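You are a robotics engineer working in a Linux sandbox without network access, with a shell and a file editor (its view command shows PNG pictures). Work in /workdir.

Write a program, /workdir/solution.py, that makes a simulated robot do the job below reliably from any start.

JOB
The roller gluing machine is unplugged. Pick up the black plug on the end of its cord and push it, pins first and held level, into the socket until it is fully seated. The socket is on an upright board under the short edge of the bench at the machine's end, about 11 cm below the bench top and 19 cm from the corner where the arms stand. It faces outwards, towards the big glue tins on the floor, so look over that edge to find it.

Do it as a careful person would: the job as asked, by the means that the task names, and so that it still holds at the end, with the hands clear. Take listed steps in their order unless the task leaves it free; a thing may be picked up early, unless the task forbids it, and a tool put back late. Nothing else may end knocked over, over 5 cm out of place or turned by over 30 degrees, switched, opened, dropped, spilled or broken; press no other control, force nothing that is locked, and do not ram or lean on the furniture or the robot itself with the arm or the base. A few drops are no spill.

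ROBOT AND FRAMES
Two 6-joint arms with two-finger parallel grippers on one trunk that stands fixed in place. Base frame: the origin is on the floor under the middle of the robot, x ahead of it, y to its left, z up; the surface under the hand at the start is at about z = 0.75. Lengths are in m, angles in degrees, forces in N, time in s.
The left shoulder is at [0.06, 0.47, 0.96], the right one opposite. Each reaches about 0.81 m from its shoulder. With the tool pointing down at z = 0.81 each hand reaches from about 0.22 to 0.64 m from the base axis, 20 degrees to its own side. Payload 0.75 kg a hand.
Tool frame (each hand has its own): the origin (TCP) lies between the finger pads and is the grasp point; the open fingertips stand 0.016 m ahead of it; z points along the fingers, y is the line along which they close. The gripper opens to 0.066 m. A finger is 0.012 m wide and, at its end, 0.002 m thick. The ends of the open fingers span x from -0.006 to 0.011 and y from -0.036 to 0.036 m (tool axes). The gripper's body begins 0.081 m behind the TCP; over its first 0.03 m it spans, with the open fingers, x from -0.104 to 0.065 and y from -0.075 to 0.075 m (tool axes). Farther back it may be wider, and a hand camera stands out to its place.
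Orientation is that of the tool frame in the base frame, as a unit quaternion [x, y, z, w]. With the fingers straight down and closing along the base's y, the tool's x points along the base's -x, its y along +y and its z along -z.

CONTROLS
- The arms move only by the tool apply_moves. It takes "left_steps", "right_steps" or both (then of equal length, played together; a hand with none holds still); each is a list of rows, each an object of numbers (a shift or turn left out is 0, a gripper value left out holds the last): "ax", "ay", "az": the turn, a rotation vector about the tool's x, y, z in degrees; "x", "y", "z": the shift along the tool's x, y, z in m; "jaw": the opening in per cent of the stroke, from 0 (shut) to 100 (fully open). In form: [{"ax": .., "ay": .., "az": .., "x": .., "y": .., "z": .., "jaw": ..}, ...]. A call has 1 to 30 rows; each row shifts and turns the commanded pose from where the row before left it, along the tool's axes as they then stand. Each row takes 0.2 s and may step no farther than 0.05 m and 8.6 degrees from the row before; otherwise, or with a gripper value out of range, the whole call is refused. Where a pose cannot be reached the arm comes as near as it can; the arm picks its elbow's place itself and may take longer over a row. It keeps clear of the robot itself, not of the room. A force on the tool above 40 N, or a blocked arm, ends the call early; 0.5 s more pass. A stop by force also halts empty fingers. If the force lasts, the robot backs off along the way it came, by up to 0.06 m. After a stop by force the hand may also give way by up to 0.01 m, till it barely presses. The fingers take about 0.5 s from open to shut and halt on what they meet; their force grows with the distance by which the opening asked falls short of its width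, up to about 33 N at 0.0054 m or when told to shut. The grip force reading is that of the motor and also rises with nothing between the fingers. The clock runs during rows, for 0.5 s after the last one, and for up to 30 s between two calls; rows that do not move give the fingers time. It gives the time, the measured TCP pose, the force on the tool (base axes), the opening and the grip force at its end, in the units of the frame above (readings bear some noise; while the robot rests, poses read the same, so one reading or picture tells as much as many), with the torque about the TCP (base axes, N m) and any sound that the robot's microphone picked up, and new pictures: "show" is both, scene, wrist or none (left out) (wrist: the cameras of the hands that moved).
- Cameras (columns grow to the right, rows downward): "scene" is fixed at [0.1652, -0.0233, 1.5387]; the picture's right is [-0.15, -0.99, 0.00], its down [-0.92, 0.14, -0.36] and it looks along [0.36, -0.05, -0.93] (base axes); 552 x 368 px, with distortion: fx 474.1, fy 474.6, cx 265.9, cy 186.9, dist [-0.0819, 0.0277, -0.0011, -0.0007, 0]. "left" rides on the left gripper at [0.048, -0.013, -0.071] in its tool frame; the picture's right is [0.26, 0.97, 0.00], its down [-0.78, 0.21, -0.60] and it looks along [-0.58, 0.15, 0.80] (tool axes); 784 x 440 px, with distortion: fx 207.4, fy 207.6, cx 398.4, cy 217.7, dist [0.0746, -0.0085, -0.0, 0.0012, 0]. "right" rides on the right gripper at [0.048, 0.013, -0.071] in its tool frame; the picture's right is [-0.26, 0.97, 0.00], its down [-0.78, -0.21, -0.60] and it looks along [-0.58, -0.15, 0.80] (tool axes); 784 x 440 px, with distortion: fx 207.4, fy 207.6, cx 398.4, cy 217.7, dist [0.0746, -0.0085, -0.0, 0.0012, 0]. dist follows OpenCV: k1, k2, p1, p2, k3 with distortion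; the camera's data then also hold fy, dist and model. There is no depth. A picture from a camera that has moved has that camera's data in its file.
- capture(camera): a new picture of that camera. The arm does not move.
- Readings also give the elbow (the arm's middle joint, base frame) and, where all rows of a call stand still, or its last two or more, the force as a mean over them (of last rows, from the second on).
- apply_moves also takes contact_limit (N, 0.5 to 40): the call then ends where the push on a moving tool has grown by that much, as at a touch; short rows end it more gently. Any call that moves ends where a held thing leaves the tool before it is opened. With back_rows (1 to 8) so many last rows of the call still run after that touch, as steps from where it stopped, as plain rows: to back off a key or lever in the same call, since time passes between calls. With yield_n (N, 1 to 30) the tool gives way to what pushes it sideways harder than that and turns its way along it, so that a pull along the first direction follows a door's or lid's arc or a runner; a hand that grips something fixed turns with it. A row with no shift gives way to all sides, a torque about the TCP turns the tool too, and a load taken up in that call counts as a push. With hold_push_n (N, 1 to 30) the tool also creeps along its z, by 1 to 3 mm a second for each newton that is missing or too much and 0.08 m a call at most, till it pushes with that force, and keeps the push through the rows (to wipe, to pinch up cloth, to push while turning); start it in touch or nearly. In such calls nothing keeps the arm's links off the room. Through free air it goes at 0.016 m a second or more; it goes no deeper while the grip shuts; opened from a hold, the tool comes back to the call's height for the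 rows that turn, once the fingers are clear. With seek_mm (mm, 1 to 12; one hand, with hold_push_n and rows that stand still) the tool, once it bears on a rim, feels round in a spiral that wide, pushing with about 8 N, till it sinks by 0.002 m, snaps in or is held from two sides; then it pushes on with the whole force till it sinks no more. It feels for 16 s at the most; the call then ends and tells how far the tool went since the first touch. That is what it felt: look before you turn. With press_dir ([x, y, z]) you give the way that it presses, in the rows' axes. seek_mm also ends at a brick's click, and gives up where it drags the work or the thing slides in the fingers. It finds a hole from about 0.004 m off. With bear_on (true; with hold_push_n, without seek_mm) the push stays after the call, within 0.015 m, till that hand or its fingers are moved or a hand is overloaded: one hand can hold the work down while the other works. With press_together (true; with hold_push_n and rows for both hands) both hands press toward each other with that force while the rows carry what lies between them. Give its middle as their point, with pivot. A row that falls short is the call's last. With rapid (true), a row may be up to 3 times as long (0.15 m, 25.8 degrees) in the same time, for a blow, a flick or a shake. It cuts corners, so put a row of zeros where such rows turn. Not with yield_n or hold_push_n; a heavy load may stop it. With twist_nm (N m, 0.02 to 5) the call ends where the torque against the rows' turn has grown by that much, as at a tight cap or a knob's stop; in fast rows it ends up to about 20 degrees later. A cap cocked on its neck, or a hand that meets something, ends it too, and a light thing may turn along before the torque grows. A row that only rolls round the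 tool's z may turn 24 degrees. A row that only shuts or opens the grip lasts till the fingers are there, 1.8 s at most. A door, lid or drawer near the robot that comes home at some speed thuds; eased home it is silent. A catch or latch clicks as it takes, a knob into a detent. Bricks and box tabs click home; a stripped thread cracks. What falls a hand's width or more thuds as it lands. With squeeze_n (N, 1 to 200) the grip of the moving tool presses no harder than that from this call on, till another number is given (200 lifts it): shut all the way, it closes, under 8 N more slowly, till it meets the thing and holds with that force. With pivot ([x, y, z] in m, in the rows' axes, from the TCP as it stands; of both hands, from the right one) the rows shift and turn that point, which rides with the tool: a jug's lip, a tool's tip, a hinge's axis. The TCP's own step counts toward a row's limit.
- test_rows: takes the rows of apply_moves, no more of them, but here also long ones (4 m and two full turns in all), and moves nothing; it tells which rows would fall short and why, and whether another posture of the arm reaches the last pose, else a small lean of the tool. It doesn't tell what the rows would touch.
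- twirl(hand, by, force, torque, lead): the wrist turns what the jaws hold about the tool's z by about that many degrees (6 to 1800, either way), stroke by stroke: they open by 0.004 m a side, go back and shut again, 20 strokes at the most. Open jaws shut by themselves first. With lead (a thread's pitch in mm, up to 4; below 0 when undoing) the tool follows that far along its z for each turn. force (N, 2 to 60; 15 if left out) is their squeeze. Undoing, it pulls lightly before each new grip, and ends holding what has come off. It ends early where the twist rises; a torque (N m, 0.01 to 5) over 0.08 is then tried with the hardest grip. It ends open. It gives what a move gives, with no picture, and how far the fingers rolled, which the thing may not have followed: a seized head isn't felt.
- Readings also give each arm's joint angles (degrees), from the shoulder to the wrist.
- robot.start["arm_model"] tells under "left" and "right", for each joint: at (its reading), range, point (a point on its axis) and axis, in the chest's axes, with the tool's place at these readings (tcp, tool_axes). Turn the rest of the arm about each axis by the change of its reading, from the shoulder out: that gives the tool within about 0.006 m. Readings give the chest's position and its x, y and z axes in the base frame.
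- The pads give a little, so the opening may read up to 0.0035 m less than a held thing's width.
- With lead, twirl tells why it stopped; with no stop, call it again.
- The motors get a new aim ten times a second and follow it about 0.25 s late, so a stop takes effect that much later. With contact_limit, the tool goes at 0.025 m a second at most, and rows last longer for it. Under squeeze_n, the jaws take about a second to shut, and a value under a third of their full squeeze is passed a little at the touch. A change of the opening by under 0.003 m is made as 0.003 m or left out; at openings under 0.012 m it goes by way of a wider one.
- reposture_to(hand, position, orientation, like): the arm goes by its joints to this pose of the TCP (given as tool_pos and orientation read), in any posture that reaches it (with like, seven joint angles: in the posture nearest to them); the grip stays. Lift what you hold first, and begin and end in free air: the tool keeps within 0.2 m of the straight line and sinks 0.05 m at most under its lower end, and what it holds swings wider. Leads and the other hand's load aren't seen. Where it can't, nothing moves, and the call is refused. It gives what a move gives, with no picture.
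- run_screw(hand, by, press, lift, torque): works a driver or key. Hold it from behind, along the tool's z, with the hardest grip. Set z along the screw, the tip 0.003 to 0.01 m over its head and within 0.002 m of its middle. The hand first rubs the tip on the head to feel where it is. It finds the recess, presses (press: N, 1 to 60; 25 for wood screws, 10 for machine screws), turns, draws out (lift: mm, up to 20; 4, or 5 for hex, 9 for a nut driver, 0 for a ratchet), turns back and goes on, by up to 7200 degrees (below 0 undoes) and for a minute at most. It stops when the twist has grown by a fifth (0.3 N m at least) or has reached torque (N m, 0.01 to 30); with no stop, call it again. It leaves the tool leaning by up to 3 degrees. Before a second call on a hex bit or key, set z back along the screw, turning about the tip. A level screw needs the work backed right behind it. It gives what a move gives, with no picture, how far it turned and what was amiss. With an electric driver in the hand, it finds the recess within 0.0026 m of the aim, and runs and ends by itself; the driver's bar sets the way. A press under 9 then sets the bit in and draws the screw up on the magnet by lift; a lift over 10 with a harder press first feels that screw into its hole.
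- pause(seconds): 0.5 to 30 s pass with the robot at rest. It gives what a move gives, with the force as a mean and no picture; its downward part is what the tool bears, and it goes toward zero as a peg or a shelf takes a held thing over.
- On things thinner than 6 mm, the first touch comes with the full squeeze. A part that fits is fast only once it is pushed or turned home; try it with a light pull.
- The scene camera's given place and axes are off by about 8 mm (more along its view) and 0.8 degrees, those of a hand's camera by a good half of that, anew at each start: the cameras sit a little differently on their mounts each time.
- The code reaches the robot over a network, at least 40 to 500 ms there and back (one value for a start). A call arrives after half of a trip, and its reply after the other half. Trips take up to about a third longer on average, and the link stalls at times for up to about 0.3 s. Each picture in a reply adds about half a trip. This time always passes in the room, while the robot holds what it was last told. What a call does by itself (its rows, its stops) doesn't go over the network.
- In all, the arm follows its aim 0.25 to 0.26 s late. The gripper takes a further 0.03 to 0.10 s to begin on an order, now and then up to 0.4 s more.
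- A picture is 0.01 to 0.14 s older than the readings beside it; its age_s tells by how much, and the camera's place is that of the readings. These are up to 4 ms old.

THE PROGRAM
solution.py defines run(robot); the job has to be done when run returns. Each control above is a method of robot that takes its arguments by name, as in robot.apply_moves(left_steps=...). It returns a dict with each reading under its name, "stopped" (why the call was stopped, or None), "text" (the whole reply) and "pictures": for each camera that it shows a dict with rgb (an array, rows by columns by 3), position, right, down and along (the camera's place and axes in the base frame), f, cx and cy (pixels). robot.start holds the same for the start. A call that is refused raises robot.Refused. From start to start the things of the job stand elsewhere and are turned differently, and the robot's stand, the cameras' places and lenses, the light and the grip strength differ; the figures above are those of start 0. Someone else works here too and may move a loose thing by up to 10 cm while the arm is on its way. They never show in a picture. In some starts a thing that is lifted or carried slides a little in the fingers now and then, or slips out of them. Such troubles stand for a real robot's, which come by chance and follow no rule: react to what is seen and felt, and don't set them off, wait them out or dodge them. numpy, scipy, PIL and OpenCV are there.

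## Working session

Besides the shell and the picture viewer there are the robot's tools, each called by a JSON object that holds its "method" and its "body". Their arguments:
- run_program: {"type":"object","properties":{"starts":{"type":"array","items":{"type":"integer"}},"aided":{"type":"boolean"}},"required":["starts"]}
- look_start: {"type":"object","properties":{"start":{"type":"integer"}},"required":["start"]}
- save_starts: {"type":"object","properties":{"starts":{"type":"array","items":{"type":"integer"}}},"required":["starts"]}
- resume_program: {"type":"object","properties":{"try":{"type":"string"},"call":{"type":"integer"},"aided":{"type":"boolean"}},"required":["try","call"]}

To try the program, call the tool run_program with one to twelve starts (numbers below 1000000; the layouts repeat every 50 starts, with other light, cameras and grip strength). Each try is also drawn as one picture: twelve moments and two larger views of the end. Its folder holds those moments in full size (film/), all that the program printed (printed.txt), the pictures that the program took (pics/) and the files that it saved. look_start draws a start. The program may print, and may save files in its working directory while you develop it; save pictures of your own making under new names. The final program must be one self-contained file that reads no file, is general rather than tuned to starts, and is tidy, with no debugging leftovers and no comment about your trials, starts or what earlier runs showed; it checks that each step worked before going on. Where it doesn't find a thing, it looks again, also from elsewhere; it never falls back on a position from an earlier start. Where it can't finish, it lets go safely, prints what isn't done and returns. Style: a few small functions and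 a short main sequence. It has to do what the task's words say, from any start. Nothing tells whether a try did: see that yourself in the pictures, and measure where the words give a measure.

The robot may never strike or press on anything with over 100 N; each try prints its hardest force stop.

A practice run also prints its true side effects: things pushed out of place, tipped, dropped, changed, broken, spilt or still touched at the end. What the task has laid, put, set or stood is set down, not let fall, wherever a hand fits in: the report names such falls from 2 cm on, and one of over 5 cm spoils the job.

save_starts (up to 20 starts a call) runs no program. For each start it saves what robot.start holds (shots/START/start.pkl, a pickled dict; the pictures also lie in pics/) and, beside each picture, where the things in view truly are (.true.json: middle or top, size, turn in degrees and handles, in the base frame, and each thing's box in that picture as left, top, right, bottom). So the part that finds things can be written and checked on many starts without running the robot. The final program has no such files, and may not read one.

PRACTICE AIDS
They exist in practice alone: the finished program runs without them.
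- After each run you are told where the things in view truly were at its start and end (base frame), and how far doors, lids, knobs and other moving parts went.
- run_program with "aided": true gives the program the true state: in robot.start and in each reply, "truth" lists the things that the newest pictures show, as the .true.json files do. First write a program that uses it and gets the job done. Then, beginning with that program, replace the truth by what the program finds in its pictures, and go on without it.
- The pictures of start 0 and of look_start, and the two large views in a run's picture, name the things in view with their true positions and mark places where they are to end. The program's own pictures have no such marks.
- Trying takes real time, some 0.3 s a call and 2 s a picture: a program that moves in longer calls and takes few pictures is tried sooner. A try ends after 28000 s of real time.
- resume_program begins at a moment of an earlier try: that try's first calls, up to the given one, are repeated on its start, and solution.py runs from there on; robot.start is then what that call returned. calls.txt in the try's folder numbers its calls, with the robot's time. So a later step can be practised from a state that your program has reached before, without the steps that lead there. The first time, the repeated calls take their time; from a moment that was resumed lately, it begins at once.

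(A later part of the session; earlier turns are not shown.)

{"method": "run_program", "body": {"starts": [300,301,302,304,305,306,307,310,311,312,313,314]}}

```text
start 300: the program ran to its end; ended at 185 s after 101 calls; force stops 0; side effects: none; picture: runs/055_start300/film.png
truly, at the start (base frame, m): roller gluing machine plug middle [0.467, -0.085, 0.77], turned -4.0 degrees; socket middle [0.53, -0.002, 0.64], turned -180.0 degrees; wooden mallet middle [0.794, -0.316, 0.804], turned 151.0 degrees
truly, at the end (base frame, m): roller gluing machine plug middle [0.53, 0.012, 0.64], turned 1.0 degrees; socket middle [0.53, -0.002, 0.64], turned -180.0 degrees; roller gluing machine cord middle [0.731, 0.003, 0.568]; tangle of rubber bands middle [0.715, -0.12, 0.769], turned 105.0 degrees; tangle of rubber bands middle [0.773, -0.105, 0.769], turned 105.0 degrees; tangle of rubber bands middle [0.737, -0.204, 0.769], turned 105.0 degrees; batch card middle [0.652, -0.57, 0.759], turned 99.0 degrees; white work tray middle [0.665, -0.385, 0.765], turned 90.0 degrees; glued block of batch cards middle [0.648, -0.575, 0.755], turned 92.0 degrees; rubber band tin middle [0.766, -0.195, 0.769], turned 105.0 degrees; tangle of rubber bands middle [0.795, -0.187, 0.769], turned 105.0 degrees; wooden mallet middle [0.794, -0.316, 0.804], turned 151.0 degrees
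The plug is seated in the socket.

start 301: the program ran to its end; ended at 583 s after 242 calls; force stops 0; side effects: none; picture: runs/055_start301/film.png
truly, at the start (base frame, m): roller gluing machine plug middle [0.493, -0.085, 0.771], turned -123.0 degrees; socket middle [0.48, -0.002, 0.64], turned -180.0 degrees; wooden mallet middle [0.744, -0.316, 0.804], turned 151.0 degrees
truly, at the end (base frame, m): roller gluing machine plug middle [0.48, 0.012, 0.64], turned 0.0 degrees; socket middle [0.48, -0.002, 0.64], turned -180.0 degrees; roller gluing machine cord middle [0.655, 0.014, 0.63]; tangle of rubber bands middle [0.665, -0.12, 0.769], turned 105.0 degrees; tangle of rubber bands middle [0.723, -0.105, 0.769], turned 105.0 degrees; white work tray middle [0.615, -0.385, 0.765], turned 90.0 degrees; batch card middle [0.602, -0.57, 0.759], turned 99.0 degrees; glued block of batch cards middle [0.598, -0.575, 0.755], turned 92.0 degrees; tangle of rubber bands middle [0.687, -0.204, 0.769], turned 105.0 degrees; wooden mallet middle [0.744, -0.316, 0.804], turned 151.0 degrees; rubber band tin middle [0.716, -0.195, 0.769], turned 105.0 degrees; rubber stamp middle [0.595, -0.7, 0.79], turned 90.0 degrees; tangle of rubber bands middle [0.745, -0.187, 0.769], turned 105.0 degrees
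Once more: the plug left the right hand.
Once more: the plug left the right hand.
Once more: the plug left the right hand.
The plug is seated in the socket.

start 302: the program ran to its end; ended at 172 s after 101 calls; force stops 0; side effects: none; picture: runs/055_start302/film.png
truly, at the start (base frame, m): roller gluing machine plug middle [0.475, -0.037, 0.771], turned 89.0 degrees; socket middle [0.43, 0.048, 0.64], turned -180.0 degrees; wooden mallet middle [0.694, -0.266, 0.804], turned 151.0 degrees; tangle of rubber bands middle [0.615, -0.07, 0.769], turned 105.0 degrees; white work tray middle [0.565, -0.335, 0.765], turned 90.0 degrees; tangle of rubber bands middle [0.637, -0.154, 0.769], turned 105.0 degrees; tangle of rubber bands middle [0.673, -0.055, 0.769], turned 105.0 degrees
truly, at the end (base frame, m): roller gluing machine plug middle [0.43, 0.062, 0.64], turned -2.0 degrees; socket middle [0.43, 0.048, 0.64], turned -180.0 degrees; tangle of rubber bands middle [0.615, -0.07, 0.769], turned 105.0 degrees; roller gluing machine cord middle [0.658, 0.04, 0.576]; batch card middle [0.552, -0.52, 0.759], turned 99.0 degrees; glued block of batch cards middle [0.548, -0.525, 0.755], turned 92.0 degrees; tangle of rubber bands middle [0.673, -0.055, 0.769], turned 105.0 degrees; white work tray middle [0.565, -0.335, 0.765], turned 90.0 degrees; rubber stamp middle [0.545, -0.65, 0.79], turned 90.0 degrees; tangle of rubber bands middle [0.637, -0.154, 0.769], turned 105.0 degrees; wooden mallet middle [0.694, -0.266, 0.804], turned 151.0 degrees; rubber band tin middle [0.666, -0.145, 0.769], turned 105.0 degrees; tangle of rubber bands middle [0.695, -0.137, 0.769], turned 105.0 degrees; yellow pull ring middle [0.671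, -0.409, 0.752], turned 98.0 degrees; tally sheet middle [0.687, -0.507, 0.764], its own corners [[0.772, -0.577, 0.763], [0.781, -0.45, 0.764], [0.602, -0.437, 0.764], [0.593, -0.565, 0.763]], 100% lying open; glue pot lid middle [0.72, -0.359, 0.834], turned 90.0 degrees
The plug is seated in the socket.

start 304: the program ran to its end; ended at 145 s after 80 calls; force stops 0; side effects: none; picture: runs/055_start304/film.png
truly, at the start (base frame, m): roller gluing machine plug middle [0.511, -0.056, 0.771], turned -125.0 degrees; socket middle [0.48, 0.048, 0.64], turned -180.0 degrees; wooden mallet middle [0.744, -0.266, 0.804], turned 151.0 degrees; tangle of rubber bands middle [0.665, -0.07, 0.769], turned 105.0 degrees; white work tray middle [0.615, -0.335, 0.765], turned 90.0 degrees; tangle of rubber bands middle [0.687, -0.154, 0.769], turned 105.0 degrees
truly, at the end (base frame, m): roller gluing machine plug middle [0.48, 0.062, 0.64], turned 0.0 degrees; socket middle [0.48, 0.048, 0.64], turned -180.0 degrees; roller gluing machine cord middle [0.668, 0.061, 0.624]; tangle of rubber bands middle [0.665, -0.07, 0.769], turned 105.0 degrees; tangle of rubber bands middle [0.723, -0.055, 0.769], turned 105.0 degrees; batch card middle [0.602, -0.52, 0.759], turned 99.0 degrees; glued block of batch cards middle [0.598, -0.525, 0.755], turned 92.0 degrees; white work tray middle [0.615, -0.335, 0.765], turned 90.0 degrees; rubber stamp middle [0.595, -0.65, 0.79], turned 90.0 degrees; tangle of rubber bands middle [0.687, -0.154, 0.769], turned 105.0 degrees; rubber band tin middle [0.716, -0.145, 0.769], turned 105.0 degrees; tangle of rubber bands middle [0.745, -0.137, 0.769], turned 105.0 degrees; wooden mallet middle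 [0.744, -0.266, 0.804], turned 151.0 degrees
The plug is seated in the socket.

start 305: the program ran to its end; ended at 178 s after 85 calls; force stops 0; side effects: none; picture: runs/055_start305/film.png
truly, at the start (base frame, m): roller gluing machine plug middle [0.492, -0.132, 0.771], turned 168.0 degrees; socket middle [0.48, -0.002, 0.64], turned -180.0 degrees; wooden mallet middle [0.745, -0.316, 0.804], turned 151.0 degrees; white work tray middle [0.615, -0.385, 0.765], turned 90.0 degrees; tangle of rubber bands middle [0.665, -0.12, 0.769], turned 105.0 degrees; tangle of rubber bands middle [0.687, -0.203, 0.769], turned 105.0 degrees
truly, at the end (base frame, m): roller gluing machine plug middle [0.48, 0.012, 0.64], turned 0.0 degrees; socket middle [0.48, -0.002, 0.64], turned -180.0 degrees; tangle of rubber bands middle [0.665, -0.12, 0.769], turned 105.0 degrees; roller gluing machine cord middle [0.701, -0.004, 0.572]; tangle of rubber bands middle [0.723, -0.105, 0.769], turned 105.0 degrees; white work tray middle [0.615, -0.385, 0.765], turned 90.0 degrees; batch card middle [0.602, -0.57, 0.759], turned 99.0 degrees; glued block of batch cards middle [0.598, -0.575, 0.755], turned 92.0 degrees; rubber band tin middle [0.716, -0.194, 0.769], turned 105.0 degrees; wooden mallet middle [0.745, -0.316, 0.804], turned 151.0 degrees; rubber stamp middle [0.595, -0.7, 0.79], turned 90.0 degrees
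The plug is seated in the socket.

start 306: the program ran to its end; ended at 150 s after 85 calls; force stops 0; side effects: none; picture: runs/055_start306/film.png
truly, at the start (base frame, m): roller gluing machine plug middle [0.482, -0.089, 0.771], turned 101.0 degrees; socket middle [0.48, -0.002, 0.64], turned -180.0 degrees; wooden mallet middle [0.745, -0.316, 0.804], turned 151.0 degrees; tangle of rubber bands middle [0.665, -0.12, 0.769], turned 105.0 degrees; tangle of rubber bands middle [0.687, -0.203, 0.769], turned 105.0 degrees; white work tray middle [0.615, -0.385, 0.765], turned 90.0 degrees; tangle of rubber bands middle [0.709, -0.284, 0.769], turned 105.0 degrees; rubber band tin middle [0.716, -0.194, 0.769], turned 105.0 degrees
truly, at the end (base frame, m): roller gluing machine plug middle [0.48, 0.012, 0.64], turned 0.0 degrees; socket middle [0.48, -0.002, 0.64], turned -180.0 degrees; tangle of rubber bands middle [0.665, -0.12, 0.769], turned 105.0 degrees; roller gluing machine cord middle [0.706, -0.011, 0.574]; tangle of rubber bands middle [0.723, -0.105, 0.769], turned 105.0 degrees; white work tray middle [0.615, -0.385, 0.765], turned 90.0 degrees; batch card middle [0.602, -0.57, 0.759], turned 99.0 degrees; glued block of batch cards middle [0.598, -0.575, 0.755], turned 92.0 degrees; wooden mallet middle [0.745, -0.316, 0.804], turned 151.0 degrees; rubber band tin middle [0.716, -0.194, 0.769], turned 105.0 degrees; rubber stamp middle [0.595, -0.7, 0.79], turned 90.0 degrees
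The plug is seated in the socket.

start 307: the program ran to its end; ended at 618 s after 370 calls; force stops 2, the hardest at 54 N; side effects: none; picture: runs/055_start307/film.png
truly, at the start (base frame, m): roller gluing machine plug middle [0.447, -0.17, 0.771], turned 151.0 degrees; socket middle [0.43, -0.002, 0.64], turned -180.0 degrees; wooden mallet middle [0.694, -0.316, 0.804], turned 151.0 degrees; white work tray middle [0.565, -0.385, 0.765], turned 90.0 degrees; tangle of rubber bands middle [0.659, -0.285, 0.769], turned 105.0 degrees; tangle of rubber bands middle [0.637, -0.204, 0.769], turned 105.0 degrees; glue pot lid middle [0.72, -0.409, 0.834], turned 90.0 degrees; tangle of rubber bands middle [0.615, -0.12, 0.769], turned 105.0 degrees; rubber band tin middle [0.666, -0.195, 0.769], turned 105.0 degrees; tangle of rubber bands middle [0.717, -0.269, 0.769], turned 105.0 degrees; tangle of rubber bands middle [0.695, -0.187, 0.769], turned 105.0 degrees; yellow glue pot middle [0.72, -0.409, 0.793], turned 90.0 degrees; yellow pull ring middle [0.671, -0.459, 0.752], turned 98.0 degrees; batch card middle [0.552, -0.57, 0.759], turned 99.0 degrees; glued block of batch cards middle [0.548, -0.575, 0.755], turned 92.0 degrees; tangle of rubber bands middle [0.673, -0.105, 0.769], turned 105.0 degrees
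truly, at the end (base frame, m): roller gluing machine plug middle [0.43, 0.012, 0.64], turned -1.0 degrees; socket middle [0.43, -0.002, 0.64], turned -180.0 degrees; roller gluing machine cord middle [0.649, 0.007, 0.585]; tangle of rubber bands middle [0.615, -0.12, 0.769], turned 105.0 degrees; white work tray middle [0.565, -0.385, 0.765], turned 90.0 degrees; batch card middle [0.552, -0.57, 0.759], turned 99.0 degrees; glued block of batch cards middle [0.548, -0.575, 0.755], turned 92.0 degrees; tangle of rubber bands middle [0.673, -0.105, 0.769], turned 105.0 degrees; wooden mallet middle [0.694, -0.316, 0.804], turned 151.0 degrees; rubber stamp middle [0.545, -0.7, 0.79], turned 90.0 degrees; tangle of rubber bands middle [0.637, -0.204, 0.769], turned 105.0 degrees; rubber band tin middle [0.666, -0.195, 0.769], turned 105.0 degrees; yellow pull ring middle [0.671, -0.459, 0.752], turned 98.0 degrees; glue pot lid middle [0.72, -0.409, 0.834], turned 90.0 degrees; tangle of rubber bands middle [0.695, -0.187, 0.769], turned 105.0 degrees; tangle of rubber bands middle [0.659, -0.285, 0.769], turned 105.0 degrees
Once more: the plug cannot be held square to the socket.
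Once more: the plug cannot be held square to the socket.
The plug is seated in the socket.

start 310: the program ran to its end; ended at 140 s after 82 calls; force stops 0; side effects: none; picture: runs/055_start310/film.png
truly, at the start (base frame, m): roller gluing machine plug middle [0.326, -0.178, 0.769], turned 14.0 degrees; socket middle [0.43, -0.052, 0.64], turned -180.0 degrees; wooden mallet middle [0.695, -0.366, 0.804], turned 151.0 degrees; white work tray middle [0.565, -0.435, 0.765], turned 90.0 degrees; roller gluing machine cord middle [0.565, -0.078, 0.694]; tangle of rubber bands middle [0.638, -0.253, 0.769], turned 105.0 degrees; tangle of rubber bands middle [0.615, -0.17, 0.769], turned 105.0 degrees; tangle of rubber bands middle [0.659, -0.334, 0.769], turned 105.0 degrees; rubber band tin middle [0.666, -0.244, 0.769], turned 105.0 degrees; tangle of rubber bands middle [0.695, -0.237, 0.769], turned 105.0 degrees; tangle of rubber bands middle [0.673, -0.155, 0.769], turned 105.0 degrees; glue pot lid middle [0.72, -0.458, 0.834], turned 90.0 degrees; tangle of rubber bands middle [0.717, -0.319, 0.769], turned 105.0 degrees; batch card middle [0.552, -0.62, 0.759], turned 99.0 degrees; glued block of batch cards middle [0.548, -0.625, 0.755], turned 92.0 degrees; yellow glue pot middle [0.72, -0.458, 0.793], turned 90.0 degrees
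truly, at the end (base frame, m): roller gluing machine plug middle [0.43, -0.038, 0.64], turned 0.0 degrees; socket middle [0.43, -0.052, 0.64], turned -180.0 degrees; roller gluing machine cord middle [0.645, -0.045, 0.572]; tangle of rubber bands middle [0.615, -0.17, 0.769], turned 105.0 degrees; white work tray middle [0.565, -0.435, 0.765], turned 90.0 degrees; tangle of rubber bands middle [0.673, -0.155, 0.769], turned 105.0 degrees; wooden mallet middle [0.695, -0.366, 0.804], turned 151.0 degrees; batch card middle [0.552, -0.62, 0.759], turned 99.0 degrees; glued block of batch cards middle [0.548, -0.625, 0.755], turned 92.0 degrees; tangle of rubber bands middle [0.638, -0.253, 0.769], turned 105.0 degrees; rubber band tin middle [0.666, -0.244, 0.769], turned 105.0 degrees; tangle of rubber bands middle [0.659, -0.334, 0.769], turned 105.0 degrees; glue pot lid middle [0.72, -0.458, 0.834], turned 90.0 degrees; yellow pull ring middle [0.672, -0.509, 0.752], turned 98.0 degrees; tangle of rubber bands middle [0.695, -0.237, 0.769], turned 105.0 degrees; yellow glue pot middle [0.72, -0.458, 0.793], turned 90.0 degrees
The plug is seated in the socket.

start 311: the program ran to its end; ended at 222 s after 125 calls; force stops 1, the hardest at 40 N; side effects: none; picture: runs/055_start311/film.png
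truly, at the start (base frame, m): roller gluing machine plug middle [0.457, -0.192, 0.77], turned 68.0 degrees; socket middle [0.43, -0.052, 0.64], turned -180.0 degrees; wooden mallet middle [0.694, -0.366, 0.804], turned 151.0 degrees; white work tray middle [0.565, -0.435, 0.765], turned 90.0 degrees; tangle of rubber bands middle [0.659, -0.335, 0.769], turned 105.0 degrees; tangle of rubber bands middle [0.637, -0.254, 0.769], turned 105.0 degrees; glue pot lid middle [0.72, -0.459, 0.834], turned 90.0 degrees; tangle of rubber bands middle [0.615, -0.17, 0.769], turned 105.0 degrees; batch card middle [0.552, -0.62, 0.759], turned 99.0 degrees; rubber band tin middle [0.666, -0.245, 0.769], turned 105.0 degrees; glued block of batch cards middle [0.548, -0.625, 0.755], turned 92.0 degrees; yellow pull ring middle [0.671, -0.509, 0.752], turned 98.0 degrees; yellow glue pot middle [0.72, -0.459, 0.793], turned 90.0 degrees; tangle of rubber bands middle [0.717, -0.319, 0.769], turned 105.0 degrees; tangle of rubber bands middle [0.695, -0.237, 0.769], turned 105.0 degrees; tangle of rubber bands middle [0.673, -0.155, 0.769], turned 105.0 degrees
truly, at the end (base frame, m): roller gluing machine plug middle [0.43, -0.038, 0.64], turned 0.0 degrees; socket middle [0.43, -0.052, 0.64], turned -180.0 degrees; roller gluing machine cord middle [0.659, -0.04, 0.583]; tangle of rubber bands middle [0.615, -0.17, 0.769], turned 105.0 degrees; white work tray middle [0.565, -0.435, 0.765], turned 90.0 degrees; wooden mallet middle [0.694, -0.366, 0.804], turned 151.0 degrees; tangle of rubber bands middle [0.673, -0.155, 0.769], turned 105.0 degrees; batch card middle [0.552, -0.62, 0.759], turned 99.0 degrees; glued block of batch cards middle [0.548, -0.625, 0.755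], turned 92.0 degrees; tangle of rubber bands middle [0.637, -0.254, 0.769], turned 105.0 degrees; tangle of rubber bands middle [0.659, -0.335, 0.769], turned 105.0 degrees; rubber band tin middle [0.666, -0.245, 0.769], turned 105.0 degrees; glue pot lid middle [0.72, -0.459, 0.834], turned 90.0 degrees; yellow pull ring middle [0.671, -0.509, 0.752], turned 98.0 degrees; rubber stamp middle [0.545, -0.75, 0.79], turned 90.0 degrees; tangle of rubber bands middle [0.695, -0.237, 0.769], turned 105.0 degrees
The plug is seated in the socket.

start 312: the program ran to its end; ended at 1011 s after 434 calls; force stops 0; side effects: gluer plug on the floor; picture: runs/055_start312/film.png
truly, at the start (base frame, m): roller gluing machine plug middle [0.452, -0.167, 0.771], turned 116.0 degrees; wooden mallet middle [0.694, -0.316, 0.804], turned 151.0 degrees; white work tray middle [0.565, -0.385, 0.765], turned 90.0 degrees; tangle of rubber bands middle [0.659, -0.285, 0.769], turned 105.0 degrees; glue pot lid middle [0.72, -0.409, 0.834], turned 90.0 degrees; tangle of rubber bands middle [0.637, -0.204, 0.769], turned 105.0 degrees; batch card middle [0.552, -0.57, 0.759], turned 99.0 degrees; yellow pull ring middle [0.671, -0.459, 0.752], turned 98.0 degrees; yellow glue pot middle [0.72, -0.409, 0.793], turned 90.0 degrees; glued block of batch cards middle [0.548, -0.575, 0.755], turned 92.0 degrees; rubber band tin middle [0.666, -0.195, 0.769], turned 105.0 degrees; tangle of rubber bands middle [0.717, -0.269, 0.769], turned 105.0 degrees; tangle of rubber bands middle [0.615, -0.12, 0.769], turned 105.0 degrees; tangle of rubber bands middle [0.695, -0.187, 0.769], turned 105.0 degrees; tally sheet middle [0.687, -0.557, 0.764], its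 own corners [[0.772, -0.627, 0.763], [0.781, -0.5, 0.764], [0.602, -0.487, 0.764], [0.593, -0.615, 0.763]], 100% lying open; tally book middle [0.703, -0.559, 0.758], turned 86.0 degrees
truly, at the end (base frame, m): socket middle [0.43, -0.002, 0.64], turned -180.0 degrees; white work tray middle [0.565, -0.385, 0.765], turned 90.0 degrees; batch card middle [0.552, -0.57, 0.759], turned 99.0 degrees; glued block of batch cards middle [0.548, -0.575, 0.755], turned 92.0 degrees; wooden mallet middle [0.694, -0.316, 0.804], turned 151.0 degrees; rubber stamp middle [0.545, -0.7, 0.79], turned 90.0 degrees; yellow pull ring middle [0.671, -0.459, 0.752], turned 98.0 degrees; glue pot lid middle [0.72, -0.409, 0.834], turned 90.0 degrees; tangle of rubber bands middle [0.659, -0.285, 0.769], turned 105.0 degrees; tally sheet middle [0.687, -0.557, 0.764], its own corners [[0.772, -0.627, 0.763], [0.781, -0.5, 0.764], [0.602, -0.487, 0.764], [0.593, -0.615, 0.763]], 100% lying open; yellow glue pot middle [0.72, -0.409, 0.793], turned 90.0 degrees
Once more: the plug cannot be held square to the socket.
Once more: the plug sits askew in the left hand.
Once more: the plug is not where it should be.
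Once more: the socket is not where it should be.
Once more: the plug is not where it was.
Once more: the plug is not where it was.
Once more: the plug is not where it was.
Once more: the plug is not where it was.
The plug is not seated: the plug is not where it was.

start 313: the program ran to its end; ended at 149 s after 84 calls; force stops 0; side effects: none; picture: runs/055_start313/film.png
truly, at the start (base frame, m): roller gluing machine plug middle [0.396, -0.082, 0.771], turned -163.0 degrees; socket middle [0.48, 0.048, 0.64], turned -180.0 degrees; wooden mallet middle [0.744, -0.266, 0.804], turned 151.0 degrees; roller gluing machine cord middle [0.586, 0.053, 0.65]; tangle of rubber bands middle [0.665, -0.07, 0.769], turned 105.0 degrees; tangle of rubber bands middle [0.687, -0.154, 0.769], turned 105.0 degrees; white work tray middle [0.615, -0.335, 0.765], turned 90.0 degrees; tangle of rubber bands middle [0.723, -0.055, 0.769], turned 105.0 degrees; rubber band tin middle [0.716, -0.145, 0.769], turned 105.0 degrees; tangle of rubber bands middle [0.709, -0.235, 0.769], turned 105.0 degrees
truly, at the end (base frame, m): roller gluing machine plug middle [0.48, 0.062, 0.64], turned 0.0 degrees; socket middle [0.48, 0.048, 0.64], turned -180.0 degrees; roller gluing machine cord middle [0.673, 0.045, 0.595]; tangle of rubber bands middle [0.665, -0.07, 0.769], turned 105.0 degrees; tangle of rubber bands middle [0.723, -0.055, 0.769], turned 105.0 degrees; batch card middle [0.602, -0.52, 0.759], turned 99.0 degrees; glued block of batch cards middle [0.598, -0.525, 0.755], turned 92.0 degrees; white work tray middle [0.615, -0.335, 0.765], turned 90.0 degrees; rubber stamp middle [0.595, -0.65, 0.79], turned 90.0 degrees; tangle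 of rubber bands middle [0.687, -0.154, 0.769], turned 105.0 degrees; rubber band tin middle [0.716, -0.145, 0.769], turned 105.0 degrees; tangle of rubber bands middle [0.745, -0.137, 0.769], turned 105.0 degrees; wooden mallet middle [0.744, -0.266, 0.804], turned 151.0 degrees
The plug is seated in the socket.

start 314: the program ran to its end; ended at 140 s after 73 calls; force stops 0; side effects: none; picture: runs/055_start314/film.png
truly, at the start (base frame, m): roller gluing machine plug middle [0.483, -0.047, 0.771], turned 91.0 degrees; socket middle [0.48, -0.002, 0.64], turned -180.0 degrees; wooden mallet middle [0.745, -0.316, 0.804], turned 151.0 degrees; white work tray middle [0.615, -0.385, 0.765], turned 90.0 degrees; tangle of rubber bands middle [0.665, -0.12, 0.769], turned 105.0 degrees; tangle of rubber bands middle [0.687, -0.203, 0.769], turned 105.0 degrees; tangle of rubber bands middle [0.709, -0.284, 0.769], turned 105.0 degrees; rubber band tin middle [0.716, -0.194, 0.769], turned 105.0 degrees
truly, at the end (base frame, m): roller gluing machine plug middle [0.48, 0.012, 0.64], turned 0.0 degrees; socket middle [0.48, -0.002, 0.64], turned -180.0 degrees; tangle of rubber bands middle [0.665, -0.12, 0.769], turned 105.0 degrees; roller gluing machine cord middle [0.706, -0.017, 0.575]; tangle of rubber bands middle [0.723, -0.105, 0.769], turned 105.0 degrees; white work tray middle [0.615, -0.385, 0.765], turned 90.0 degrees; batch card middle [0.602, -0.57, 0.759], turned 99.0 degrees; glued block of batch cards middle [0.598, -0.575, 0.755], turned 92.0 degrees; tangle of rubber bands middle [0.687, -0.203, 0.769], turned 105.0 degrees; wooden mallet middle [0.745, -0.316, 0.804], turned 151.0 degrees; rubber band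 tin middle [0.716, -0.194, 0.769], turned 105.0 degrees; rubber stamp middle [0.595, -0.7, 0.79], turned 90.0 degrees; tangle of rubber bands middle [0.745, -0.187, 0.769], turned 105.0 degrees
The plug is seated in the socket.
```

```bash
cd /workdir; cat > dev/ins.sh <<'EOF'
# compact insertion trace: sh dev/ins.sh RUN [lines]
grep "start_pins\|   tips\|   held\|TROUBLE\|   force" runs/$1/debug.txt | grep -v '#' | sed 's/fetch_and_start>//; s/start_pins>//; s/>reach>lead_to//; s/slide_in>urge>//; s/{.*//; s/ left p\[[^]]*\]//; s/lag\[[^]]*\]//; s/  */ /g' | awk '/^ c[0-9]/{printf "\n%s",$0;next}{printf " |%s",$0}' | cut -c1-190 | head -${2:-60}
EOF
sh dev/ins.sh 055_start312 48
```

```text
 | held [-0.4 0.6 -1.5 1.1 -1.5 -1.5]
 c31 reach>lead_to q[ 51.9 38.1 95.1 102.6 35.4 84.8] w9.6 F[ 11.2 -14.1 -9.9] 
 c32 reach>lead_to q[ 41. 21.1 106.3 57.9 19. -70.8] w9.6 F[ 13.7 -11.5 -7.4]  | held [-0.8 1.1 0.3 1. -2.6 -0.9]
 c34 go q[ 39. 44. 103.8 87. 17.2 -105.1] w9.6 F[-9.9 7.8 7.9]  | tips [-10.1 -35.5 63.8 2.9 2.2 4.7] 
 c36 go q[ 42.4 49.9 98. 101.6 14.2 -116.6] w9.6 F[-6.9 9.2 9. ]  | tips [ -1.6 -12. 30.9 2.1 0.2 2.4] 
 c38 go q[ 44. 52.6 95.4 110.6 13.9 -124.1] w9.6 F[-7.2 8.9 10. ]  | tips [-0.4 -2.6 13.6 0.9 0.6 1.4] 
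 c40 line_up>go q[ 44.8 53.6 94.4 114.3 13.2 -126.7] w9.6 F[-5.4 9.6 10.7]  | tips [-0.2 1.2 8.2 0.8 -0.4 1.1] 
 c42 line_up>go q[ 45.1 53.8 94. 115.9 13.1 -128.1] w9.6 F[-6.5 7.8 10.1]  | tips [-0.7 0.9 4.5 0.4 0. 0.9] 
 c44 line_up>go q[ 45.2 54.1 93.7 116. 13.1 -128.1] w9.6 F[-7.2 10.7 10.1]  | tips [-0.8 2.3 3.6 0.4 -0.2 1. ] 
 c46 line_up>go q[ 45.4 54.1 93.3 113.4 12.9 -125.3] w9.6 F[-2.1 2.6 -7.3]  | tips [ 1.2 -0.4 0.8 0.3 -0.3 0.9] 
 c48 line_up>go q[ 45.6 54.3 93.2 115.3 13.1 -127.3] w9.6 F[-7.8 10.1 9.8]  | tips [-1.6 0.8 -0.7 0.4 0. 0.9] 
 c50 press q[ 45.6 54.3 93. 115.4 12.9 -127.3] w9.6 F[-4. 9.9 8.1]  | force 3 | tips [-0.9 0.1 -1.4 0.2 -0.2 0.8] 
 c52 press q[ 45.9 54.3 92.7 114.9 12.9 -127.1] w9.6 F[-6.3 12.3 11.6]  | force 5 | tips [-0. 0.5 -3.2 3.1 -4.5 2.1] 
 c54 press q[ 45.4 54.6 92.6 115.5 15. -128.4] w9.6 F[-9.7 17.2 19.1]  | force 7 | tips [ 0.2 1. -3.7 5.9 -5. 2.6] 
 c56 press q[ 44.2 55.3 92.7 116.7 19.4 -131. ] w9.9 F[-11.7 18.3 20.8]  | force 9 | tips [-0.1 1.4 -3.9 8.6 -4.2 3.2] 
 c58 press q[ 42.5 56.7 92.6 118.5 26.3 -134.6] w9.9 F[-4.2 10.9 15.2]  | force 11 | tips [-0. 0.7 -3.5 11.5 -3.7 2.5] 
 c60 press q[ 40.2 59.3 92.7 121.7 36.1 -139.3] w10.2 F[-5.4 12.4 16.2]  | force 13 | tips [-0.3 0.8 -3.8 11.1 -3. 3.1] 
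 c62 press q[ 38.3 62.7 92.1 124.6 45.8 -144. ] w10.2 F[-7. 17.9 19.9]  | force 15 | tips [-0.5 1.2 -4.4 10. -3. 3. ] 
 c64 press q[ 37.2 66.2 90.9 127.4 54.3 -148.2] w10.2 F[-5.9 18.4 20.8]  | force 18 | tips [-0.5 1.7 -4.4 9.8 -4.5 2.9] 
 c66 press q[ 36.4 69.2 90.4 129.8 60.7 -151.4] w9.9 F[-7.3 2. 10.1]  | force -3 | tips [ 1.2 2. -3.4 2.2 -10.2 3.5] 
 c68 press q[ 36.4 69.2 90.5 129.9 60.8 -153.6] w9.6 F[ 0.4 -3.4 2.4]  | force -6 | tips [ 2.7 1.3 0.6 2. -6.1 8. ] 
 c70 go q[ 33.7 69.5 91.1 126.1 64.2 -159. ] w9.3 F[ 4.8 -5.1 1.3] 
 c71 go q[ 27.1 62.4 100.6 119.8 69.4 -161.5] w9.3 F[ 9.9 -5.9 -16.1]  | tips [ 1.9 -40.9 59.1 -2.2 -1.1 0.2] 
 c73 go q[ 31.5 66.6 94.1 121.5 65.8 -159.8] w9.3 F[-10.5 7. 11.3]  | tips [ -3.6 -15.8 27.1 0.1 0.9 0.9] 
 c75 go q[ 33.4 68.9 91.2 124.5 64.7 -160.1] w9.3 F[-9.9 9.2 11.4]  | tips [-1.2 -6.2 12.1 1.4 -1.4 0.9] 
 c77 line_up>go q[ 34.2 69.2 89.7 124.2 62.4 -159.5] w9.3 F[-10.4 7.6 11.4]  | tips [-0. -1. 6.5 2.9 -1.7 0.5] 
 c79 line_up>go q[ 34.6 69.5 88.9 124.4 62. -159.2] w9.3 F[-10.6 8.5 11. ]  | tips [ 0.2 -0.6 2.2 2.8 -1.7 0.6] 
 c81 line_up>go q[ 35.2 69.5 88.6 124.8 61.3 -159.2] w9.3 F[-9.7 9. 10. ]  | tips [-0.5 0.7 -1. 3.9 -1.8 0.6] 
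 c83 press q[ 35.3 69.5 88.3 124.6 61.1 -159.2] w9.3 F[-9.8 8.5 9.7]  | force 3 | tips [-0.5 0.2 -2.2 4.7 -1.3 0.4] 
 c85 press q[ 35.7 69.6 88.3 125.9 61.2 -159.3] w9.3 F[-5.1 6.9 6.9]  | force 5 | tips [-0.4 0.3 -2.6 6.9 -1.4 1.2] 
 c87 press q[ 36.3 69.6 88.2 127.4 61.1 -160. ] w9.3 F[0.3 2.5 3.2]  | force 7 | tips [-0.5 0.4 -4. 9.9 -1. 1.3] 
 c89 press q[ 37. 69.6 88.8 130.1 61. -161.5] w9.0 F[6.3 2.1 0.9]  | force 9 | tips [-0.2 0.7 -4.6 10.9 -1.4 1.2] 
 c91 press q[ 37.4 69.4 89.3 131.9 60.9 -162.4] w9.0 F[5. 7.3 3.7]  | force 11 | tips [-0.3 0.6 -4.5 11. -1. 1.2] 
 c93 press q[ 37.9 69.5 89.5 133.6 60.8 -163. ] w8.1 F[5. 8. 2.8]  | force 13 | tips [-0.4 1.1 -4.4 12.1 -1.4 1.4] 
 c95 press q[ 38.4 69.3 90.1 135.6 60.9 -164. ] w8.1 F[ 3.6 11.6 5.6]  | force 15 | tips [-0.5 1. -4.3 12.4 -1.4 1.3] 
 c97 press q[ 38.9 69.3 90.4 137.2 60.9 -164.4] w8.1 F[ 3.8 14.2 6.5]  | force 18 | tips [ 0. 0.7 -4.5 13.3 -2.3 1. ] 
 c99 press q[ 38.3 69.2 92. 139.8 60.9 -163.5] w7.8 F[ 5.3 -4.5 -1.8]  | force -3 | tips [ 4.2 3.5 4.7 9.9 -4.6 4.4] 
 c101 go q[ 36.5 69.2 93.7 137.3 64.7 -164.8] w7.8 F[ 5.1 -4.8 0.4] 
 c102 go q[ 28.7 67.2 99.5 129.9 78.5 -166.6] w7.8 F[ 8.6 -5.4 -16.6]  | tips [ 5.6 -43.3 75.7 -0.7 -0.4 0.9] 
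 c104 go q[ 36.1 69.4 93.9 136.4 69.4 -166. ] w7.8 F[-9. 7.2 11.5]  | tips [ -3.4 -12.1 23.4 3.4 -3.3 2.6] 
 c106 go q[ 37. 69.3 91.5 135.1 64.7 -165.4] w7.8 F[-9.9 8.3 11.7]  | tips [ 0. -6.5 4.3 6. -2. 1.7] 
 c108 line_up>go q[ 37.6 69.3 91.2 135.7 62.4 -165.5] w7.8 F[-9. 8.4 10.7]  | tips [ 0.4 0.3 2.3 8. -3.2 2. ] 
 c110 line_up>go q[ 37.7 69.4 90.6 135.7 62. -165.3] w7.8 F[-9.6 8.6 11.2]  | tips [ 2.4 -1. 0.6 7.8 -3.1 1.9] 
 c112 line_up>go q[ 37.6 69.4 90.6 135.3 62. -165.4] w7.8 F[ 4.4 -4.6 1.2]  | tips [ 1.1 -0.6 0.5 7.9 -3. 1.7] 
 c114 line_up>go q[ 37.4 69.4 90.7 134.9 62.2 -165.2] w7.8 F[ 3.1 -3.1 2.1]  | tips [ 1.6 -0.2 2.3 8. -2.7 1.7] 
 c116 line_up>go q[ 37.5 69.4 90.9 135.1 62.1 -165.2] w7.8 F[ 6.9 -4.6 -0.3]  | tips [-0.1 0.7 2. 8.3 -2.9 2. ] 
 c118 line_up>go q[ 37.5 69.5 90.5 134.7 62.3 -164.9] w7.8 F[-8.5 7.2 10.2]  | tips [ 0.6 -1.2 0.6 7.8 -2.8 1.7] 
 c120 line_up>go q[ 37.5 69.5 90.4 134.8 62.2 -164.9] w7.8 F[-10.5 9.3 11.5]  | tips [ 1.2 -1.5 0.4 7.9 -2.8 1.7] 
```

```bash
cd /workdir && sh dev/ins.sh 055_start307 30; grep -h '!!' runs/055_start307/debug.txt runs/055_start311/debug.txt | cut -c1-170
```

```text
 | held [-0.7 0.1 -0.5 1.5 -1.6 -0.1]
 c41 reach>lead_to q[ 49.4 38.6 80.3 62.7 45.3 120.6] w9.6 F[ 9.4 -11.6 -8.1] 
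 c42 reach>lead_to q[ 41.6 19.7 106.6 59.3 20.3 -71.3] w9.6 F[ 12.3 -11.5 -6.4]  | held [-0.3 0.8 -0.5 3.7 -1.6 1.4]
 c44 go q[ 38.2 42.9 105.6 96.3 20.6 -114.1] w9.6 F[-10. 7.3 8.9]  | tips [-12.8 -42.9 67.9 3.2 2.2 5. ] 
 c46 go q[ 42.1 50.5 98.9 114.5 18.4 -128.5] w9.6 F[-7.5 9.4 8.9]  | tips [ -3.5 -11.5 31.1 1.9 0.4 2.9] 
 c48 go q[ 43.8 52.9 96.9 124.4 18.4 -137.2] w9.6 F[-7. 8.8 8.7]  | tips [-3.5 -2.3 16.2 1. 0.2 1.6] 
 c50 line_up>go q[ 44.5 53.9 95.9 129.3 18.4 -141.5] w9.6 F[-6.4 8.4 9.4]  | tips [-1.3 0. 9.3 0.2 0. 0.5] 
 c52 line_up>go q[ 44.8 54.5 95.3 131. 18.5 -142.9] w9.6 F[-6.9 9.6 8.9]  | tips [-0.2 1.7 6.1 -0.2 -0.3 0.3] 
 c54 line_up>go q[ 45.2 54.6 94.5 130.3 17.7 -141.9] w9.6 F[-7.9 9.7 8. ]  | tips [ 0.2 1.4 3.3 0. -0.5 0.1] 
 c56 line_up>go q[ 45.4 54.6 94.3 130.9 17.5 -142.6] w9.6 F[-6.2 8.7 8.8]  | tips [-0.4 0.9 1. -0.2 -0.5 -0.1] 
 c58 line_up>go q[ 45.6 54.7 94. 130.7 17.5 -142.1] w9.6 F[-8. 9.8 7.8]  | tips [-0.6 -0.4 -1.6 -0.3 0.2 -0.1] 
 c60 press q[ 45.9 54.7 93.7 130.7 16.7 -142. ] w9.6 F[-7.3 12.2 8.2]  | force 3 | tips [-0.3 0.3 -2.4 0.8 -0.6 -0.1] 
 c62 press q[ 46.1 54.8 93.3 129.5 16.9 -140.7] w9.6 F[-6.8 10.1 7.3]  | force 5 | tips [-0.2 1.1 -3.9 4.2 -4.4 1.9] 
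 c64 press q[ 45.6 55.3 93.3 131.1 20.2 -143.5] w9.6 F[-5.7 12. 15.4]  | force 7 | tips [ 0.3 1.4 -4.9 8.5 -4.6 2.2] 
 c66 press q[ 44.1 56.9 93.9 133.4 27.4 -146.9] w9.9 F[-6.5 14.7 18.1]  | force 9 | tips [ 0.2 0.6 -4.4 8.2 -4.5 1.3] 
 c68 press q[ 42.7 58.9 94.1 134.8 34.9 -149.7] w9.9 F[-4.9 15.9 17.6]  | force 11 | tips [ 0.5 -0.2 -4.5 6.6 -4.8 0.7] 
 c70 press q[ 41.5 60.8 94. 135.3 41.3 -150.8] w9.9 F[-14.4 25.9 25.1]  | force 13 | tips [ 0.4 0.2 -4.8 6.9 -4.3 1.1]  | !! 72 press>drive stopped in row 3 (left hand): the force on the too
 c72 press q[ 40.9 62.2 93.6 135.5 44.9 -152.4] w9.9 F[-13.9 27.2 25.8]  | force 15 | tips [-0.1 0.7 -4.9 7.8 -3.1 1.1] 
 c74 press q[ 40.3 64.5 93.6 138.3 51.3 -154.7] w9.9 F[-6.7 21.7 20.9]  | force 18 | tips [ 0.1 0.9 -5.1 5.7 -3.8 1.1] 
 c76 press q[ 39.9 66.4 93.4 140. 56. -155.8] w9.6 F[ 0.8 -4.3 2.1]  | force -3 | tips [-0. 0.9 -4.9 1.1 -4.4 1.3] 
 c78 press q[ 39.8 66.3 93.5 140.2 56.3 -156.6] w9.6 F[ 3.9 -9.7 -14.9]  | force -6 | tips [ 0.1 0.8 -4.2 2.1 -4.5 1.4] 
 c80 press q[ 38.6 66.4 93.5 141.5 57.8 -157.2] w9.6 F[ 5.3 -4.8 -12.8]  | force -9 | tips [ 9.9 -3.3 3.9 4.7 -3.8 6.9] 
 c82 go q[ 37.3 68.1 95.3 140.6 64.6 -162.5] w9.6 F[ 3.9 -3.9 1.6] 
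 c83 go q[ 30.8 62.1 104.7 135.6 71.9 -165.6] w9.6 F[ 7.7 -6.2 -15.6]  | tips [ 6.3 -40.8 60.8 -2. -2.5 -0.3] 
 c85 go q[ 35. 66.1 99. 137.1 68.3 -164.2] w9.6 F[-8.5 6. 10.7]  | tips [ -3.8 -14.7 30. 1.8 -0.1 1. ] 
 c87 go q[ 37. 68.6 95.4 139.9 67. -164.1] w9.6 F[-7.3 7.7 10.4]  | tips [-1.2 -4.2 14.2 2.1 -2.1 1.3] 
 c89 line_up>go q[ 37.7 68.7 94.4 140.5 64.6 -163.9] w9.6 F[-8.1 8. 9.3]  | tips [-0.5 2.2 10.5 3.6 -2.3 1.5] 
 c91 line_up>go q[ 37.8 68.7 94.1 140.5 64.1 -163.6] w9.6 F[-7.5 7.6 8.4]  | tips [ 0. 1.9 9.3 3.6 -2.3 1.6] 
 c93 line_up>go q[ 37.9 68.8 94. 140.4 64.2 -163.6] w9.6 F[-8.5 7.9 9.5]  | tips [-0.4 1.9 8.7 3.5 -2.3 1.6] 
 c95 line_up>go q[ 37.9 68.8 93.4 139.9 63.8 -163.6] w9.6 F[-8.1 7.5 10.2]  | tips [ 1. 0.7 6.6 3.7 -2. 1.2] 
  !! 72 fetch_and_start>start_pins>slide_in>urge>press>drive stopped in row 3 (left hand): the force on the tool passed its limit at 40 N (the readings are from after the
  !! 193 fetch_and_start>clear_hands>grip>drive stopped in row 1 (left hand): the force on the tool passed its limit at 54 N (the readings are from after the stop); the c
  !! 196 fetch_and_start>clear_hands>reach>lead_to>drive None thud []
  !! 365 press_home>push>press>drive None snap []
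  !! 120 press_home>push>press>drive stopped in row 3 (left hand): the force on the tool passed its limit at 40 N (the readings are from after the stop); the commanded po
```

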